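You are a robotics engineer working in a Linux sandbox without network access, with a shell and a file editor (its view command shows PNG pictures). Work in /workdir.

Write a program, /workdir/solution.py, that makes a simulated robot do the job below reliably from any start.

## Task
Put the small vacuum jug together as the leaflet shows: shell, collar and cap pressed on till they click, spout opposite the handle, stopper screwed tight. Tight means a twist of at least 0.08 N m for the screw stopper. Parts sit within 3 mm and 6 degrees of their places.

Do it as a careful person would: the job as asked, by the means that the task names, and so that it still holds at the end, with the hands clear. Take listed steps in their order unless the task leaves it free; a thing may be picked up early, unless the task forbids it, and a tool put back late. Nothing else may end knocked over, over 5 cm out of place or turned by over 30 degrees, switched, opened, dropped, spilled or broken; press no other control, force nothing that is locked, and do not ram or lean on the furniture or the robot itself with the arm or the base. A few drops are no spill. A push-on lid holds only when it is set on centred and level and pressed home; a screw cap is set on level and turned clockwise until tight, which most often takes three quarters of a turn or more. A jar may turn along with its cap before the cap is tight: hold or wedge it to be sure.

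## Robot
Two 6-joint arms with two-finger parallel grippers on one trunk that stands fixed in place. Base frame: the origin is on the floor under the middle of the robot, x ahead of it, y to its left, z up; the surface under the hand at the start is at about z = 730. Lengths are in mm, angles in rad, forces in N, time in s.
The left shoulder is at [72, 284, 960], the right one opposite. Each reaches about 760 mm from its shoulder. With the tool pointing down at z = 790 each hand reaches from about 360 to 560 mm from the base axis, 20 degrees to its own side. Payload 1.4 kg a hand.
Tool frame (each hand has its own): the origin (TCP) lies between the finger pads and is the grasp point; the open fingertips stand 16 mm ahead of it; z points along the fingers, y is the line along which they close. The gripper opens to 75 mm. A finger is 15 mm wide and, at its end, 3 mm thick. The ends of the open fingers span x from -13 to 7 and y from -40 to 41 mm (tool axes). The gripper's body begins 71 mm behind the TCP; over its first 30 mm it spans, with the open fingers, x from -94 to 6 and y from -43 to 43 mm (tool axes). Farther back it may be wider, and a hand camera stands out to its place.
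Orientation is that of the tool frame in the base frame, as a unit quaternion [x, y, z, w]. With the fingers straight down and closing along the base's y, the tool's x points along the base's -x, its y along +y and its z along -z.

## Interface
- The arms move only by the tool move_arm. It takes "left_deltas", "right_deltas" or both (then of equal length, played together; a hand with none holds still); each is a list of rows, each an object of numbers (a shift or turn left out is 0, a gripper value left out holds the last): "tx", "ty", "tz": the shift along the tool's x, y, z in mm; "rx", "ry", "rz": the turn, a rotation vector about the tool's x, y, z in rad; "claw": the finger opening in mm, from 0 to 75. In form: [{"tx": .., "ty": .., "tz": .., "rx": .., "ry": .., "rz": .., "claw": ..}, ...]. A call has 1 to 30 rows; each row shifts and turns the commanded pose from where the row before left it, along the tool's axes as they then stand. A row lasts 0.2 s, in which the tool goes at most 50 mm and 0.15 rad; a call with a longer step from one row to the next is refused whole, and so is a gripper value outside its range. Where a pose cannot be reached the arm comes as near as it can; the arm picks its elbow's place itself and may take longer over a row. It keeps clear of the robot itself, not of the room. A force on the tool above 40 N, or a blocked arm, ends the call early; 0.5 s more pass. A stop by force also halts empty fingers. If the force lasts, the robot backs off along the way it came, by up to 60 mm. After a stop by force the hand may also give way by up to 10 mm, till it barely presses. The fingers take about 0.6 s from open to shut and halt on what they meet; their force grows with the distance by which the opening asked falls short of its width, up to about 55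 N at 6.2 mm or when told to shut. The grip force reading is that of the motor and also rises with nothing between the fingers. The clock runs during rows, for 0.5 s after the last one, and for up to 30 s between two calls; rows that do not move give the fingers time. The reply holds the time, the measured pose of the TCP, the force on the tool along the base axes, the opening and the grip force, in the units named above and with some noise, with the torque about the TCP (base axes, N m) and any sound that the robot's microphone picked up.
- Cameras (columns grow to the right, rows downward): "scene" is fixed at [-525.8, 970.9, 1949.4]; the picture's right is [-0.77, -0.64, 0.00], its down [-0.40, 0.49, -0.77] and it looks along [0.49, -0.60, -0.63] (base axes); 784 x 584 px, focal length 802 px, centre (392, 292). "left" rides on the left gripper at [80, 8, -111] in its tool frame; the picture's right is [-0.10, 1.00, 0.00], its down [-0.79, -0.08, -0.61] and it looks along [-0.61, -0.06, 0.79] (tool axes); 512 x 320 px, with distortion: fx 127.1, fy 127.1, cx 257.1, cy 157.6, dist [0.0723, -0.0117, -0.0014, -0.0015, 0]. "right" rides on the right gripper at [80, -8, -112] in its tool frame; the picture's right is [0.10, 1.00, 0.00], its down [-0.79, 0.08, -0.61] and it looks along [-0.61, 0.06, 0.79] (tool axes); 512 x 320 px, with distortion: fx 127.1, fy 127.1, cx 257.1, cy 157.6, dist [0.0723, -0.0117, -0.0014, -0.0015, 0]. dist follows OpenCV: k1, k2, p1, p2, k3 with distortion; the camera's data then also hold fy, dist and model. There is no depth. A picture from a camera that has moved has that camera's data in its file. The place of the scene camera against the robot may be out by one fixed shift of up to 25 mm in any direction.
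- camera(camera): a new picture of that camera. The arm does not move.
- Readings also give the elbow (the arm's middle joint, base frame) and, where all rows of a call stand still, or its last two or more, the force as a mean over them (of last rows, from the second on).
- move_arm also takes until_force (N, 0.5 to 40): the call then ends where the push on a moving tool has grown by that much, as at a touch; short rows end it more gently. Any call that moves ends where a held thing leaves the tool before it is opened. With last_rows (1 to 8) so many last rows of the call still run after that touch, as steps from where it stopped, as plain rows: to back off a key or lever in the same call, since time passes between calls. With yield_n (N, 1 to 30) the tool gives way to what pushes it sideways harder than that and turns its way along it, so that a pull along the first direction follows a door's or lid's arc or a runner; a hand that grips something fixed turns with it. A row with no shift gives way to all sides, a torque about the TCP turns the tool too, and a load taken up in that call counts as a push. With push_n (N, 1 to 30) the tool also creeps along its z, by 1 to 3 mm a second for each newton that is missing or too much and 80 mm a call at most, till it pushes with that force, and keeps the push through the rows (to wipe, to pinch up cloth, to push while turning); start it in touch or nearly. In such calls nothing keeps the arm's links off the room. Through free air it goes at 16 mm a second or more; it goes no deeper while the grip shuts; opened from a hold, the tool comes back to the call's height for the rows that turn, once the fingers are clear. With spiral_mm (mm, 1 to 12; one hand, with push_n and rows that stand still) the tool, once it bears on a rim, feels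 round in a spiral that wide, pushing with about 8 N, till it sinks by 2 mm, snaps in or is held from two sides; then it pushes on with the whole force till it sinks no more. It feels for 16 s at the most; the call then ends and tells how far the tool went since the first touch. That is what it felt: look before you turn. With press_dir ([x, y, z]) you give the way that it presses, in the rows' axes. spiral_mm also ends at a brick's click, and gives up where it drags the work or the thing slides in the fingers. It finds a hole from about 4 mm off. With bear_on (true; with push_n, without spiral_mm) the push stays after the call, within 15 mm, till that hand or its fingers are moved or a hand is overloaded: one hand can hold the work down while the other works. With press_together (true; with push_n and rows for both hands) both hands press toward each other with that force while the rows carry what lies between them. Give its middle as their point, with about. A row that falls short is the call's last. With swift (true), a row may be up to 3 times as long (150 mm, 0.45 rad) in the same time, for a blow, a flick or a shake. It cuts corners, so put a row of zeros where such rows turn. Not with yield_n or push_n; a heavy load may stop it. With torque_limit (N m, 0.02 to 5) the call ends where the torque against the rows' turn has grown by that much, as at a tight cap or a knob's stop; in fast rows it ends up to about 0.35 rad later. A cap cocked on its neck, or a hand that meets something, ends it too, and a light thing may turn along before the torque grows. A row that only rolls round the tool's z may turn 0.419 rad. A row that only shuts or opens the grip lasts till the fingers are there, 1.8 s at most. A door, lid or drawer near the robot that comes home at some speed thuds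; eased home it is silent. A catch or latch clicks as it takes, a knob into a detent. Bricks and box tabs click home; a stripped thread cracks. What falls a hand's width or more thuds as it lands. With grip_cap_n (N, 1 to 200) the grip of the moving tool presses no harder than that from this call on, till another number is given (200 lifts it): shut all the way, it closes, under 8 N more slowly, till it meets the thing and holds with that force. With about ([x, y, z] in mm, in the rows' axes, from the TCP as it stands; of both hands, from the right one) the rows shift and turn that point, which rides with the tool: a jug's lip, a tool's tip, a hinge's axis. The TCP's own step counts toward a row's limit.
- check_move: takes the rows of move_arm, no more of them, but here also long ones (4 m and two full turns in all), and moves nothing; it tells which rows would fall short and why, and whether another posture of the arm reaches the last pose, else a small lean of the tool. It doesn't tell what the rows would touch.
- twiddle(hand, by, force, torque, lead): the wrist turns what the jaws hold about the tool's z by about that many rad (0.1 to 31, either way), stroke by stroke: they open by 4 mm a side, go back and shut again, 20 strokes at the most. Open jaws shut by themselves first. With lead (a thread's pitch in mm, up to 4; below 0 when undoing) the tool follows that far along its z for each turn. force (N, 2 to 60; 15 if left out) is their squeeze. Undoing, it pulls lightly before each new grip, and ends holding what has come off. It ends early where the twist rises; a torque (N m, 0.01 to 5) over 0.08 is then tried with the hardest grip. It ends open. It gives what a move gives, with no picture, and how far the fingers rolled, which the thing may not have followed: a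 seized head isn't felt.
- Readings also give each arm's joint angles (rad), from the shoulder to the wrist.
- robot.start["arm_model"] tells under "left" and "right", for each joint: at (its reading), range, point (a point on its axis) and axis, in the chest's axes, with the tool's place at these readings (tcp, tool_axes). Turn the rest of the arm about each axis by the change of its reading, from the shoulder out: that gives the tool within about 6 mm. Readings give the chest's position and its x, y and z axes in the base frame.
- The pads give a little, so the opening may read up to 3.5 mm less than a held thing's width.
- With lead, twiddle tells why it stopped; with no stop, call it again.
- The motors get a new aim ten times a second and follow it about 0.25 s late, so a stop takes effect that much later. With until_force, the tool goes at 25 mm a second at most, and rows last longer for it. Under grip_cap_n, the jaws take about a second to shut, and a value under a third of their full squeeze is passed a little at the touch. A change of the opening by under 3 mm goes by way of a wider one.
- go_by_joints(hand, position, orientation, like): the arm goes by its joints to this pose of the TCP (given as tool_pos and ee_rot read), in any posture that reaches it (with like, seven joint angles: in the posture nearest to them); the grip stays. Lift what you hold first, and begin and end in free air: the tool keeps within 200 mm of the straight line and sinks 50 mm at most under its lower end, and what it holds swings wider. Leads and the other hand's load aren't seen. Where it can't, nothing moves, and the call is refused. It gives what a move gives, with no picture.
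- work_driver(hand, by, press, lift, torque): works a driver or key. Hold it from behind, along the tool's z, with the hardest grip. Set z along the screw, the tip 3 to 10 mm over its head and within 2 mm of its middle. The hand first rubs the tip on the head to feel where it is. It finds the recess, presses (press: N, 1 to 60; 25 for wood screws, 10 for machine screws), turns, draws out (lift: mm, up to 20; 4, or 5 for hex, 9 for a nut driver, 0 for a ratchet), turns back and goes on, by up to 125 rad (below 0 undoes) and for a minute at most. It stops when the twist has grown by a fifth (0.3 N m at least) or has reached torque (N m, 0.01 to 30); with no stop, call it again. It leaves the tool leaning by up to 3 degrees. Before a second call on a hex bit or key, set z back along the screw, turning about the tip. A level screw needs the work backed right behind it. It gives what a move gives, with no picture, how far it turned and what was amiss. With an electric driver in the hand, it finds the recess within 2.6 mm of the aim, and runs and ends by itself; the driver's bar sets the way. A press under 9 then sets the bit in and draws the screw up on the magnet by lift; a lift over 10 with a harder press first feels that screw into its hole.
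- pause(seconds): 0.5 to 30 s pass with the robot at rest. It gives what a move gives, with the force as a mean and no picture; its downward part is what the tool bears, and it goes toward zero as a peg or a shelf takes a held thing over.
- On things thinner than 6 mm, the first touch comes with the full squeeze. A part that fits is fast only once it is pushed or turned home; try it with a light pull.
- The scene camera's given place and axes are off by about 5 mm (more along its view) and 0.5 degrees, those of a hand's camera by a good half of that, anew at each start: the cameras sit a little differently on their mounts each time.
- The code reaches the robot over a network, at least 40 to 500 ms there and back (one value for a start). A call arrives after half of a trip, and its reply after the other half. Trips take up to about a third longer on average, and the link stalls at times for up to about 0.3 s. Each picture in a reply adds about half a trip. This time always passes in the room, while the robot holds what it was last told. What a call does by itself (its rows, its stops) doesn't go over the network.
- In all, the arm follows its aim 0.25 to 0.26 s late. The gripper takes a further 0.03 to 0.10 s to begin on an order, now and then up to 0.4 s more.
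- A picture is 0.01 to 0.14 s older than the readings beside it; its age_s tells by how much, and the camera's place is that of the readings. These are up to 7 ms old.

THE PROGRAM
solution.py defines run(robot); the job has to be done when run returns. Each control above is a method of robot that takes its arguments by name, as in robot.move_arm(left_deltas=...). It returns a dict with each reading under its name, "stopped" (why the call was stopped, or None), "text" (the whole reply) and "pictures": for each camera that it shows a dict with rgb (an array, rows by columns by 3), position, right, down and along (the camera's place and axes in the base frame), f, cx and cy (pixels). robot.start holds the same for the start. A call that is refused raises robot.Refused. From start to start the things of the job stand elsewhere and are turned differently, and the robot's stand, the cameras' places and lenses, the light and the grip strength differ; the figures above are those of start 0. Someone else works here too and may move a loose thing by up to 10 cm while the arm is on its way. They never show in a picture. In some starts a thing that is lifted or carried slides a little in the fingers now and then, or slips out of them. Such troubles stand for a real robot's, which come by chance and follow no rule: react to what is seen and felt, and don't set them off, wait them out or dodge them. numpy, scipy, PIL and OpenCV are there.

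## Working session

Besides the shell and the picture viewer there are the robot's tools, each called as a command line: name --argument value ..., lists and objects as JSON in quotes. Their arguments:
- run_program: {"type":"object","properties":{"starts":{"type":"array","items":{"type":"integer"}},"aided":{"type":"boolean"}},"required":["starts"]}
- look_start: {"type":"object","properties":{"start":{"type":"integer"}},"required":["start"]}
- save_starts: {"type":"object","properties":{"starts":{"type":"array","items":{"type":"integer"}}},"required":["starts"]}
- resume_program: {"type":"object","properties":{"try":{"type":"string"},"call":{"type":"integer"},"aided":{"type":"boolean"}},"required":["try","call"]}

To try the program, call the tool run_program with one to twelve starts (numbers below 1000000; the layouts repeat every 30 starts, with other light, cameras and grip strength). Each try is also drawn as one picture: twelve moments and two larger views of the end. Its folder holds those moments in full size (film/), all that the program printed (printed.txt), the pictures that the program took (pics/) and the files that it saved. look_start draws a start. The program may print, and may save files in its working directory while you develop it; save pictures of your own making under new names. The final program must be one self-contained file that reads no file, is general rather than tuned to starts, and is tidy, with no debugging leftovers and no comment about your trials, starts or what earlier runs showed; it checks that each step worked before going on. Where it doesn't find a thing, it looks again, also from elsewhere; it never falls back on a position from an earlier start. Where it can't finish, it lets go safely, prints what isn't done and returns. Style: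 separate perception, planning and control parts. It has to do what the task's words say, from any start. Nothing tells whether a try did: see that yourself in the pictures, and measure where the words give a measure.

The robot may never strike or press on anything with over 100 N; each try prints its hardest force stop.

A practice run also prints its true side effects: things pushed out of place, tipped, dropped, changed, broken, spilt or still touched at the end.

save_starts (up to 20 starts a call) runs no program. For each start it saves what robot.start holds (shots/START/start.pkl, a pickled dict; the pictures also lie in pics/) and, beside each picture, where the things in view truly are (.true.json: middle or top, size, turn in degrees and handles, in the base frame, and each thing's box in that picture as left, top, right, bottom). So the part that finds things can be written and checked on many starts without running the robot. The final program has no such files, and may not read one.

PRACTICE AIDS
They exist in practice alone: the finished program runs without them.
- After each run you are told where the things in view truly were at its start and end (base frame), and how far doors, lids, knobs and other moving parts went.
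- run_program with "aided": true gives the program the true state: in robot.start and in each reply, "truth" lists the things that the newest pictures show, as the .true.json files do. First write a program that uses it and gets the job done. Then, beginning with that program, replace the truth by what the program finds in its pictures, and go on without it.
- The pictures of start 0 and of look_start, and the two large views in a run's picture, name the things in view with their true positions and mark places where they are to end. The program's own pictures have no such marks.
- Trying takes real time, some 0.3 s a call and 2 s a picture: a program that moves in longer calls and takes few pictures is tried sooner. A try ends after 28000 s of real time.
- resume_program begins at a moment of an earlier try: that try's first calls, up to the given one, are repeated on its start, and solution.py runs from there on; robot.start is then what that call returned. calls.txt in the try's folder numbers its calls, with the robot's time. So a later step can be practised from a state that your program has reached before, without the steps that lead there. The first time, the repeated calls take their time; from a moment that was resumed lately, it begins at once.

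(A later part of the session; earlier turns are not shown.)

```bash
cd /workdir; wc -l src/*.py; cat src/e_plan.py
```

```text
   428 src/a_model.py
   284 src/b_world.py
   245 src/c_fit.py
   273 src/d_find.py
   529 src/e_plan.py
   232 src/f_control.py
   653 src/g_job.py
  2644 total


# ======================================================================================
# Planning
# ======================================================================================

class Trouble(Exception):
    """A step did not work; the job looks again and tries anew."""


PINCH = np.array([-1.0, 0.0, 9.0])


def tool_turn(azimuth, pitch):
    """Fingers down and leaning by `pitch` toward `azimuth`, closing level and across it."""
    return rot(UP * azimuth) @ rot([0, -pitch, 0]) @ np.diag([-1.0, 1.0, -1.0])


def pinching(point, azimuth, pitch):
    turn = tool_turn(azimuth, pitch)
    return Pose(point - turn @ PINCH, turn)


def reachable(world, hand, tool, slack=2.5 * DEG):
    """The joint readings for a pose, if it leaves the joints some room."""
    q = world.reading_for(hand, tool)
    return q if q is not None and world.kin[hand].slack(q) > slack else None


def ball_gap(a, b):
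    return (cdist(a[:, :3], b[:, :3]) - a[:, 3:] - b[:, 3]).min() if len(a) and len(b) else np.inf


def body_gap(base, balls):
    """The gap from balls to the robot's crossbeam and to the post that bears the shoulder at `base`."""
    x, y, z = (balls[:, :3] - base * [1, 0, 1]).T
    solids = [x - 90, np.abs(y) - 423, np.abs(z + 94) - 25], [np.hypot(x, y - base[1]) - 43, z - 77]
    return min((np.linalg.norm(np.maximum(beyond, 0), axis=0) - balls[:, 3]).min() for beyond in solids)


def bulk_balls(gap):
    """The few large balls by which the robot keeps its hand off its own body."""
    fingers = [(-2, side * (gap / 2 + y), z, 27) for side in (-1, 1) for y, z in ((0, 0), (15, -50))]
    return np.array([(86, 0, -123, 35), (-60, 0, -78, 83)] + fingers)


class Room:
    """What one arm, with its load, has to keep clear of."""

    def __init__(self, world, hand, gap=None, other=True):
        self.world, self.hand = world, hand
        self.gripper = gripper_balls(world.gaps[hand] if gap is None else gap)
        self.things = {name: world.pose(name) for name in world.parent if world.root(name) != hand}
        self.load = np.vstack([np.zeros((0, 4))] + [placed(world.relative(name, hand), SHAPES[name].balls())
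                                                    for name in world.parent if world.root(name) == hand])
        self.bulk = np.vstack([self.load, bulk_balls(world.gaps[hand] if gap is None else gap)])
        self.hanging = [world.relative(name, hand).R[:, 2] for name in world.parent
                        if world.root(name) == hand and PARTS[name].heavy and world.pose(name).upright]
        self.other = world.arm_balls(OTHER[hand]) if other else np.zeros((0, 4))
        self.floor = TABLE + max([SHAPES[name].height + 15 for name in SHAPES if name not in world.parent], default=0)
        self.field = ConvexHull(np.vstack([world.known, [(-200, 700), (-200, -700), (250, 600), (250, -600), (440, 300), (440, -300)]])).equations

    def clearance(self, q, touching=None):
        """The least gap round the arm. Fingers and load may meet the table and the parts in `touching`.

        Other things may stand beyond the field of the parts, so the hand leaves it only high up.
        A heavy part would swing in the fingers, so its lean counts like a want of room.
        """
        kin, (tool, points, _) = self.world.kin[self.hand], self.world.true_chain(self.hand, Joints(q))
        balls = np.vstack([placed(tool, np.vstack([self.load, self.gripper])), link_balls(points)])
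        body = len(self.load) + FINGER_BALLS
        firm = balls if touching is None else balls[body:]
        least = min((firm[:, 2] - firm[:, 3])[:-LINK_BALLS].min() - self.floor, ball_gap(balls, self.other) - 10,
                    body_gap(kin.base, placed(kin.forward(q), self.bulk)) - 2,
                    self.inside(balls[balls[:, 2] - balls[:, 3] < TABLE + 300]),
                    *(60 - 2 * np.arccos(min(tool.R[2] @ axis, 1)) / DEG for axis in self.hanging))
        for name, pose in self.things.items():
            some, shape = firm if name in (touching or ()) else balls, SHAPES[name]
            local = pose.local(some[:, :3])
            near = np.linalg.norm(local - UP * shape.height / 2, axis=1) - some[:, 3] < shape.bound + min(least, 60)
            if near.any():
                least = min(least, (shape.distance(local[near]) - some[near, 3]).min())
        return least

    def inside(self, balls):
        beyond = (balls[:, :2] @ self.field[:, :2].T + self.field[:, 2]).max(1)
        return np.min(75 + 0.45 * (balls[:, 2] - TABLE) - beyond - balls[:, 3], initial=np.inf)

    def raised(self, q, height):
        """The posture with the tool so much higher; it leans where the wrist's range ends."""
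        kin = self.world.kin[self.hand]
        tool = kin.forward(q).shifted(UP * height)
        inward = unit((kin.base - tool.p) * [1, 1, 0])
        for shift in range(0, 200, 20):
            high = kin.inverse(tool.shifted(inward * shift))
            if high is not None and high[2] > kin.limits[2, 0] + 5 * DEG:
                return np.clip(high, kin.limits[:, 0] + 3 * DEG, kin.limits[:, 1] - 3 * DEG)
        return q

    def path(self, goal, margin=22):
        """Postures to pass on a free way from here to the goal, as low as can be; None if none is found."""
        start = self.world.joints[self.hand].q
        ends = [(q, self.clearance(q) - 1.5) for q in (start, goal)]

        def free(a, b, least):
            count = 2 + int(sweep(a, b) / 18)
            return all(self.clearance(q) >= min(least, *(gap + least * sweep(q, end) / 145 for end, gap in ends))
                       for q in np.linspace(a, b, count)[np.argsort(np.arange(count) * 0.618 % 1)])

        def climb(q, height):
            return [self.raised(q, h) for h in np.linspace(0, height, 2 + int(height / 110))[1:]]

        rise = self.world.tool(self.hand, Joints(goal)).p[2] - self.world.tool(self.hand).p[2]
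        plain = [[]] + [climb(start, h + max(rise, 0)) + climb(goal, h + max(-rise, 0))[::-1]
                        for h in (0, 25, 50, 90, 130, 180, 240, 300)]
        tries = [(vias, least) for least in (margin, 0.75 * margin) for vias in plain]
        for _ in range(120):
            a, b = (climb(q, DICE.uniform(0, 250)) for q in (start, goal))
            via = self.raised((a[-1] + b[-1]) / 2 + DICE.normal(0, [0.4, 0.4, 0.4, 0.2, 0.2, 0.2]), 0)
            tries.append((a + [via] + b[::-1], margin))
        for vias, least in tries:
            way = [start] + vias + [goal]
            if (all(self.clearance(q) > min(ends[0][1], ends[1][1], least) for q in vias)
                    and all(free(a, b, least) for a, b in zip(way, way[1:]))):
                return way[1:]
        return None


def sweep(a, b):
    """About how far the hand goes between two postures."""
    return np.linalg.norm((a - b) * [480, 480, 350, 250, 200, 130])


def parked(world, hand):
    """A posture that is high, drawn back and turned to the arm's own side."""
    kin = world.kin[hand]
    return np.array([0.7 * np.sign(kin.base[1]) * kin.signs[0], -0.25, 1.6, 1.2, np.pi / 2, 0.0])


def survey_postures(world, hand):
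    """High postures from which the hand's camera sweeps its half of the table, outside first."""
    base = world.kin[hand].base
    side, found = np.sign(base[1]), []
    for reach, swing, spin, pitch in (300, 20, 0, 25), (370, -15, -35, 10), (330, -50, 30, 30):
        point = np.append(base[:2] + reach * rot(UP * side * swing * DEG)[:2, 0], TABLE + 235)
        found.append(reachable(world, hand, pinching(point, side * (swing + spin) * DEG, pitch * DEG)))
    return [q for q in found if q is not None]


def viewpoints(world, hand, points, across=None, keep_off=np.zeros((0, 4)), distance=150, elevation=20 * DEG):
    """A few free postures from which the hand's camera sees the points from near by, the best first.

    The view is best at right angles to `across`; the arm stays away from the balls `keep_off`.
    """
    room, mount, kin = Room(world, hand), world.mount[hand], world.kin[hand]
    room.other = np.vstack([room.other, keep_off])
    middle, count = points.mean(0), 1500
    azimuth = heading(kin.base - middle) + DICE.uniform(-2.0, 2.0, count)
    height = np.clip(elevation + DICE.normal(0, 14 * DEG, count), 2 * DEG, 70 * DEG)
    far = distance * np.exp(np.abs(DICE.normal(0, 0.5, count)))
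    ways = np.stack([np.cos(azimuth) * np.cos(height), np.sin(azimuth) * np.cos(height), np.sin(height)], 1)
    costs = 2 * np.log(far / distance) + ((height - elevation) / (25 * DEG)) ** 2
    if across is not None:
        costs += 1.5 * (unit(ways[:, :2]) @ unit(across[:2])) ** 2
    best = [(np.inf, None)] * 4
    for k in np.argsort(costs):
        if costs[k] > best[-1][0]:
            break
        for _ in range(4):
            sight = unit(mount.R @ [DICE.uniform(-0.9, 0.9), DICE.uniform(-0.65, -0.25), 1])
            normal = np.cross(sight, -ways[k])
            turn = rot(ways[k] * DICE.uniform(-np.pi, np.pi)) @ rot(unit(normal) * np.arccos(-sight @ ways[k]))
            eye = middle + ways[k] * far[k]
            tool = Pose(eye - turn @ mount.p, turn)
            rough = kin.inverse(tool)
            if rough is None or kin.slack(rough) < 0 or (q := reachable(world, hand, tool, 5 * DEG)) is None:
                continue
            cost = costs[k] + sweep(q, world.joints[hand].q) / 1500
            if cost < best[-1][0] and room.clearance(q) > 25:
                view = (tool @ mount).local(points)
                blocked = behind_balls(np.vstack([placed(tool, room.gripper[:-5]), room.other]), points, eye)
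                cost += 3 * np.mean(blocked | ~world.lens[hand].shows(view, 12)) + 2 * np.mean(screened(room, middle, eye))
                best = sorted(best + [(cost, q)], key=lambda b: b[0])[:-1]
    return [q for _, q in best if q is not None]


def screened(room, point, eye):
    """Whether parts that stand apart from a point hide its surroundings from the eye."""
    points = point + 25 * np.vstack([np.eye(3), -np.eye(3)])
    mask = np.zeros(len(points), bool)
    for name, pose in room.things.items():
        if np.linalg.norm((pose.p - point)[:2]) > 30:
            mask |= SHAPES[name].hides(pose.local(points), pose.local(eye))
    return mask


PITCHES = np.array([-20, -10, 0, 10, 20, 27, 34, 40, 45, 49, 53, 59, 65]) * DEG
TURNS = np.arange(24) * 15 * DEG
RELAY_COST, MOVE_JUG_COST, SHIFT_COST = 4.0, 7.0, 16.0


class Move(NamedTuple):
    """One way to take a part from where it stands to a goal."""

    hand: str
    azimuth: float
    pitch: float
    goal: Pose = None
    along: float = None  # where on its axis a part is pinched that does not stand upright

    def tool(self, name, pose):
        if self.along is None:
            return grasp(name, pose, self.azimuth, self.pitch)
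        return pinching(pose.apply(UP * self.along), self.azimuth, self.pitch)


def pinch_height(name, pitch):
    """The height of the pinch above a part's bottom that puts the fingers' lowest corners at its `tip` height."""
    return PARTS[name].tip + max(8 * np.sin(pitch), -12 * np.sin(pitch)) + 7 * max(np.cos(pitch), 0)


def grasp(name, pose, azimuth, pitch):
    """The tool's pose for holding an upright part.

    Far parts are taken by the very ends of the fingers: the steepest pitches stand for ever shorter grips.
    """
    shift = rot(UP * azimuth) @ [-np.interp(pitch / DEG, [45, 53, 65], [0, 5, 17]), PARTS[name].aside, 0]
    pitch = min(pitch, 53 * DEG)
    return pinching(pose.apply(UP * pinch_height(name, pitch)) + shift, azimuth, pitch)


def opening(name):
    return min(OPEN, PARTS[name].width + (16 if PARTS[name].aside else 26))


def posture_cost(world, hand, q, pitch, exact):
    """Stretched or folded arms and steep grips are less exact, which counts most on the jug."""
    if q is None:
        return np.inf
    stretch, cramp = max(0, 85 - q[2] / DEG) / 20, max(0, 12 - world.kin[hand].slack(q) / DEG) / 6
    if exact:
        near = max(0, 310 - np.linalg.norm((world.kin[hand].forward(q).p - world.kin[hand].base)[:2])) / 50
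        return (pitch / (30 * DEG)) ** 2 + stretch ** 2 + 0.15 * stretch ** 4 + cramp ** 2 + near ** 2
    return 0.3 * ((pitch / (30 * DEG)) ** 2 + stretch ** 2 + cramp ** 2)


def rough_costs(world, point, exact):
    """Costs by hand and pitch of pinching at a point with the arm pointing straight at it."""
    return np.array([[posture_cost(world, hand, reachable(world, hand, pinching(
        point, heading(point - world.kin[hand].base), min(pitch, 53 * DEG))), pitch, exact) for pitch in PITCHES] for hand in HANDS])


def grip_costs(world, name, pose, exact=False, lift=25, things=None):
    """Costs by hand, pitch and azimuth (from the pose's yaw) of holding a part there and lifting it.

    `things` gives the poses of the parts round it, if these are not the present ones.
    """
    costs = np.full((len(HANDS), len(PITCHES), len(TURNS)), np.inf)
    touching = [name] + (world.jug() if exact else [])
    for h, hand in enumerate(HANDS):
        room = Room(world, hand, opening(name), other=False)
        room.load, room.bulk, room.things = room.load[:0], room.bulk[len(room.load):], things or room.things
        if name in room.things:
            room.things[name] = pose
        for k, azimuth in enumerate(pose.yaw + TURNS):
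            aside = abs(wrap(azimuth - heading(pose.p - world.kin[hand].base)))
            for p, pitch in enumerate(PITCHES if aside < 105 * DEG else ()):
                tool = grasp(name, pose, azimuth, pitch)
                q = reachable(world, hand, tool)
                if q is not None and reachable(world, hand, tool.shifted(UP * lift)) is not None:
                    gap = room.clearance(q, touching)
                    if gap > -1:
                        costs[h, p, k] = (posture_cost(world, hand, q, pitch, exact)
                                          + RELAY_COST * (exact and name == "collar" and pitch > 35 * DEG)
                                          + (aside / (60 * DEG)) ** 2 + (max(0, 22 - gap) / 9) ** 2 + 3 * max(0, 4 - gap)
                                          + sum(3 * np.exp(-(sweep(q, failed) / 100) ** 2) for failed in world.failed[hand]))
    return costs


def joined(name, pick, place):
    """Costs of whole moves, by the part's turn against the place's yaw, hand, pitch and azimuth."""
    if name == "collar":
        pick = pick + np.where(np.abs(np.sin(TURNS)) < 0.6, 2 * np.sin(TURNS) ** 2, np.inf)
    return np.array([pick + np.roll(place, -turn, 2) for turn in range(len(TURNS))])


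def by_turn(costs):
    return costs.reshape(len(TURNS), -1).min(1)


def cheapest(costs, here, place):
    turn, h, p, k = np.unravel_index(costs.argmin(), costs.shape)
    return Move(HANDS[h], here.yaw + TURNS[k], PITCHES[p], place @ Pose(R=rot(UP * TURNS[turn])))


def seat_of(world, name):
    """Where a part belongs, upright and turned like the part that bears it or, the collar, against it."""
    below = world.pose(PARTS[name].on)
    return Pose(below.apply(UP * PARTS[name].seat), rot(UP * (below.yaw + np.pi * (name == "collar"))))


def headroom(world, name):
    """How far above its seat a part is clear of the jug."""
    return max(world.pose(n).p[2] + SHAPES[n].height for n in world.jug()) - seat_of(world, name).p[2]


def standing_gap(world, name, pose):
    """The gap from a part at a pose to the loose parts round it."""
    balls = placed(pose, SHAPES[name].balls())
    others = [n for n in world.parent if n != name and world.root(n) is None and (n not in world.jug() or pose.p[2] < TABLE + 5)]
    return min([(SHAPES[n].distance(world.pose(n).local(balls[:, :3])) - balls[:, 3]).min() for n in others], default=np.inf)


def free_spots(world, name):
    """Places between the parts, so surely on the table, with room for this part; and how crowded each is."""
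    hull = ConvexHull(world.known, qhull_options="QJ").equations
    low, high = world.known.min(0), world.known.max(0)
    spots = np.mgrid[low[0]:high[0]:25, low[1]:high[1]:25].reshape(2, -1).T
    spots = spots[(spots @ hull[:, :2].T + hull[:, 2]).max(1) < 5]
    gaps = np.full(len(spots), np.inf)
    for other in world.parent:
        if other != name and world.root(other) is None:
            balls = placed(world.pose(other), SHAPES[other].balls())
            gaps = np.minimum(gaps, (cdist(spots, balls[:, :2]) - balls[:, 3]).min(1) - SHAPES[name].radius)
    return [(spot, (max(0, 60 - gap) / 20) ** 2) for spot, gap in zip(spots, gaps) if gap > 18]


def later_grips(world, site):
    """For each part that waits near the site, the costs of the grips that the jug's body would leave."""
    waiting = list(PARTS)[list(PARTS).index("shell") + 1:]
    for k, name in enumerate(waiting):
        things, away = {n: world.pose(n) for n in waiting[k:]}, site - world.pose(name).p[:2]
        if np.linalg.norm(away) < 230:
            things.setdefault("collar", standing(site, heading(away), PARTS["shell"].seat + PARTS["collar"].seat))
            things["shell"] = standing(site, heading(away), PARTS["shell"].seat)
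            yield name, grip_costs(world, name, things[name], things=things)


def plan_site(world):
    """The move of the foot to a better place for the jug, or None if it stands well enough."""
    picks = [rough_costs(world, world.pose(n).p + UP * (PARTS[n].tip + 10), False) for n in world.parent if n != "foot"]

    def cost(xy):
        place = rough_costs(world, np.append(xy, TABLE + 205), True)
        farthest = max(np.linalg.norm(xy - world.kin[hand].base[:2]) for hand in HANDS)
        return (sum(min((pick + place).min(), min(pick.min(), 20) + place.min() + RELAY_COST) for pick in picks)
                + (max(0, farthest - 620) / 30) ** 2)

    def hindrance(xy):
        return sum(2 * np.clip(costs.min() - 4, 0, 20) for _, costs in later_grips(world, xy))

    here = world.pose("foot")
    best, pick = (cost(here.p[:2]) + hindrance(here.p[:2]) - MOVE_JUG_COST, None), grip_costs(world, "foot", here)
    spots = sorted(((cost(spot) + 2 * crowding, spot) for spot, crowding in free_spots(world, "foot")), key=lambda s: s[0])
    for total, spot in spots[:25]:
        if total < best[0] - 1:
            costs = joined("foot", pick, grip_costs(world, "foot", standing(spot)))
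            if np.isfinite(costs.min()):
                best = min(best, (total + hindrance(spot), cheapest(costs, here, standing(spot))), key=lambda b: b[0])
    return best[1]


def handle_costs(world, seat):
    """What each yaw of the shell's handle adds to the grips of the parts that wait round the jug."""
    poses = [seat @ Pose(R=rot(UP * turn)) for turn in TURNS]
    total = (np.maximum(0, 40 - np.array([standing_gap(world, "shell", pose) for pose in poses])) / 10) ** 2
    handles = [placed(pose, SHAPES["shell"].lug_balls) for pose in poses]
    for name, costs in later_grips(world, seat.p[:2]):
        pose, options = world.pose(name), []
        for h, p, k in zip(*np.unravel_index(np.argsort(costs, None)[:60], costs.shape)):
            gripper = placed(grasp(name, pose, pose.yaw + TURNS[k], PITCHES[p]), gripper_balls(opening(name)))
            options.append([costs[h, p, k] + (max(0, 22 - ball_gap(gripper, handle)) / 6) ** 2 for handle in handles])
        total += np.minimum(np.min(options, 0), 40) - min(costs.min(), 40)
    return total


def turn_costs(world, name, seat):
    """What each yaw of a part on its seat costs: the shell's handle settles where the spout must point."""
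    if name == "collar":
        return np.where(TURNS == 0, 0, np.inf)
    if name != "shell":
        return np.zeros(len(TURNS))
    pick = grip_costs(world, "collar", world.pose("collar"))
    place = grip_costs(world, "collar", seat.shifted(UP * PARTS["collar"].seat), True)
    collar = np.minimum(by_turn(joined("collar", pick, place)), min(pick.min(), 20) + place.min() + RELAY_COST)
    return np.roll(collar, len(TURNS) // 2) + handle_costs(world, seat)


def plan_move(world, name):
    """The next move of a part: to its seat, or to a place on the table from which that is easier.

    Gives the move and whether it ends on the seat.
    """
    here, seat = world.pose(name), seat_of(world, name)
    pick, place = grip_costs(world, name, here), grip_costs(world, name, seat, True, headroom(world, name) + 14)
    turned = turn_costs(world, name, seat)
    direct = joined(name, pick, place) + turned[:, None, None, None]
    best = direct.min(), cheapest(direct, here, seat), True
    if best[0] > pick.min() + place.min() + turned.min() + RELAY_COST:
        spots = []
        for spot, crowding in free_spots(world, name):
            put = rough_costs(world, np.append(spot, TABLE + PARTS[name].tip + 10), False)
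            spots.append(((pick.min(2) + put).min() + (put + place.min(2)).min() + crowding, spot))
        for _, spot in sorted(spots, key=lambda s: s[0])[:6]:
            put = grip_costs(world, name, standing(spot))
            onward = [(by_turn(joined(name, np.roll(put, -turn, 2), place)) + turned).min()
                      + (np.inf if standing_gap(world, name, standing(spot, TURNS[turn])) < 15 else 0)
                      for turn in range(len(TURNS))]
            costs = joined(name, pick, put) + np.array(onward)[:, None, None, None] + RELAY_COST / 2
            best = min(best, (costs.min(), cheapest(costs, here, standing(spot)), False), key=lambda b: b[0])
    if not np.isfinite(best[0]):
        raise Trouble("no arm can bring the %s to its place" % name)
    return best[1:]


def plan_regrip(world, name, pose):
    """How to grip a part at a pose on the jug, so that it can be set right on its seat."""
    pose, seat = Pose(pose.p, rot(UP * pose.yaw)), seat_of(world, name)
    goal = seat if name == "collar" else Pose(seat.p, pose.R)
    costs = joined(name, grip_costs(world, name, pose, True), grip_costs(world, name, goal, True))[:1]
    if not np.isfinite(costs.min()):
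        raise Trouble("no arm can grip the %s on the jug" % name)
    return cheapest(costs, pose, goal)


def pitch_against(axis):
    """The hand's pitch against a part whose axis is given in the tool's frame."""
    return np.arctan2(-axis[0], -axis[2])


def laid(name, hold, lean, spot, azimuth):
    """Where a held part rests on a spot with its axis at this lean, and the hand over it points toward the azimuth."""
    pitch = min((wrap(pitch_against(hold.R[2]) + side * lean) for side in (-1, 1)), key=abs)
    rough = Pose(R=tool_turn(azimuth, pitch) @ hold.R.T)
    return resting(name, spot, rot(unit(np.cross(UP, rough.R[:, 2])) * (lean - rough.tilt)) @ rough.R)


def table_gap(tool):
    """The gap from the table to the gripper behind the fingertips."""
    balls = gripper_balls(OPEN)
    balls = placed(tool, balls[balls[:, 2] < -25])
    return (balls[:, 2] - balls[:, 3]).min() - TABLE


def table_grip(world, room, name, tool):
    """The cost of a hand's pose at a part on the table. The table itself is left to table_gap."""
    q, lifted = reachable(world, room.hand, tool, 4 * DEG), reachable(world, room.hand, tool.shifted(UP * 25))
    if q is None or lifted is None or (gap := min(room.clearance(q, [name]), room.clearance(lifted, [name]))) < 2:
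        return np.inf
    return (posture_cost(world, room.hand, q, 0, False) + sweep(q, world.joints[room.hand].q) / 1000 + (max(0, 22 - gap) / 9) ** 2
            + sum(2 * np.exp(-(sweep(q, failed) / 100) ** 2) for failed in world.failed[room.hand]))


def room_round(world, hand, name):
    """The room for an open hand at a part on the table."""
    room = Room(world, hand, opening(name), other=False)
    room.load, room.bulk, room.floor = room.load[:0], room.bulk[len(room.load):], room.floor - 30
    return room


def turning_grip(world, name, pose):
    """The best (cost, Move) for a fallen part: a grip that allows a quarter turn toward upright, or else any grip."""
    shape, best, inverted = SHAPES[name], (np.inf, None), pose.tilt > 135 * DEG
    azimuths = TURNS if inverted else heading(pose.R[:, 2]) + np.array([0, np.pi])
    rooms, fingers = [room_round(world, hand, name) for hand in HANDS], gripper_balls(PARTS[name].width)[:FINGER_BALLS]
    for room, azimuth, pitch in itertools.product(rooms, azimuths, np.arange(-50, 56, 3) * DEG):
        along = (shape.height - pinch_height(name, pitch) if inverted
                 else pinch_height(name, pitch_against(pose.R[:, 2] @ tool_turn(azimuth, pitch))))
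        move, room.things[name] = Move(room.hand, azimuth, pitch, along=along), pose
        tool = move.tool(name, pose)
        hold = pose.inv() @ tool
        turned = laid(name, hold, shape.lying * inverted, np.zeros(2), 0)
        gap = min(table_gap(tool), table_gap(turned @ hold))
        if PARTS[name].heavy:
            cost = ((pitch - 10 * DEG) / (25 * DEG)) ** 2 + 10 * (reachable(world, room.hand, tool.shifted(UP * 100)) is None)
        elif gap > 2 and not (inverted and len(shape.tube) and turned.R[2, 0] < 0.85):  # a spout has to come on top
            cost = 3 * (max(0, 30 - gap) / 20) ** 3
        else:
            cost = SHIFT_COST + (pitch / (30 * DEG)) ** 2
        overlap = (fingers[:, 3] - shape.distance(hold.apply(fingers[:, :3]))).max()
        if cost < best[0] and table_gap(tool) > 2 and overlap < (1.2 if PARTS[name].heavy else 2.5):
            best = min(best, (cost + table_grip(world, room, name, tool), move), key=lambda b: b[0])
    return best


def plan_set_aside(world, name, hand):
    """A free place near by where the hand can stand the part that it holds; a fallen one, as upright as can be."""
    here, hold, base = world.pose(name), world.relative(hand, name), world.kin[hand].base[:2]
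    room, spots = room_round(world, hand, name), free_spots(world, name)
    spots = sorted(((crowding + np.linalg.norm(spot - here.p[:2]) / 150, spot) for spot, crowding in spots), key=lambda s: s[0])
    for lean in (0, SHAPES[name].lying, np.pi) if name in world.fallen else (0,):
        options = []
        for aside in np.arange(-120, 121, 20) * DEG:
            found = [(np.inf, None)] * 2
            for cost, spot in spots:
                goal = laid(name, hold, lean, spot, heading(spot - base) + aside)
                if cost > found[-1][0] or table_gap(goal @ hold) < -1:
                    break
                if np.isfinite(cost := cost + table_grip(world, room, name, goal @ hold)) and standing_gap(world, name, goal) > 12:
                    found = sorted(found + [(cost, goal)], key=lambda f: f[0])[:-1]
            options += [(cost + (lean and min(turning_grip(world, name, goal)[0], 100)), goal) for cost, goal in found if goal]
        if options:
            return min(options, key=lambda o: o[0])[1]
    raise Trouble("there is no place to put the %s down" % name)


def stopper_grasp(world, azimuth, pitch, height=0.0):
    return grasp("stopper", seat_of(world, "stopper").shifted(UP * height), azimuth, pitch)


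def plan_strokes(world):
    """The hand, the pitch and a wide clockwise run of azimuths with which the stopper can be turned."""
    seat, best = seat_of(world, "stopper"), (np.inf, None)
    for hand, pitch in itertools.product(HANDS, PITCHES):
        room = Room(world, hand, opening("stopper"), other=False)
        azimuths = heading(seat.p - world.kin[hand].base) + np.arange(80, -81, -10) * DEG
        costs, lifts = np.full(len(azimuths), np.inf), np.zeros(len(azimuths))
        for k, tool in enumerate(stopper_grasp(world, azimuth, pitch) for azimuth in azimuths):
            q = reachable(world, hand, tool, 4 * DEG)
            if q is not None and reachable(world, hand, tool.shifted(UP * 12)) is not None and room.clearance(q, world.jug()) > 8:
                costs[k] = posture_cost(world, hand, q, pitch, True)
                lifts[k] = np.inf if reachable(world, hand, tool.shifted(UP * 34)) is None else 0
        for first, end in itertools.combinations(range(len(azimuths) + 1), 2):
            if end - first > 3:
                cost = (costs[first:end].mean() + costs[first:end].max()) / 2 + 60 / (end - first) + lifts[(first + end) // 2]
                best = min(best, (cost, (hand, pitch, azimuths[first:end])), key=lambda b: b[0])
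    if best[1] is None:
        raise Trouble("no arm can turn the stopper")
    return best[1]
```

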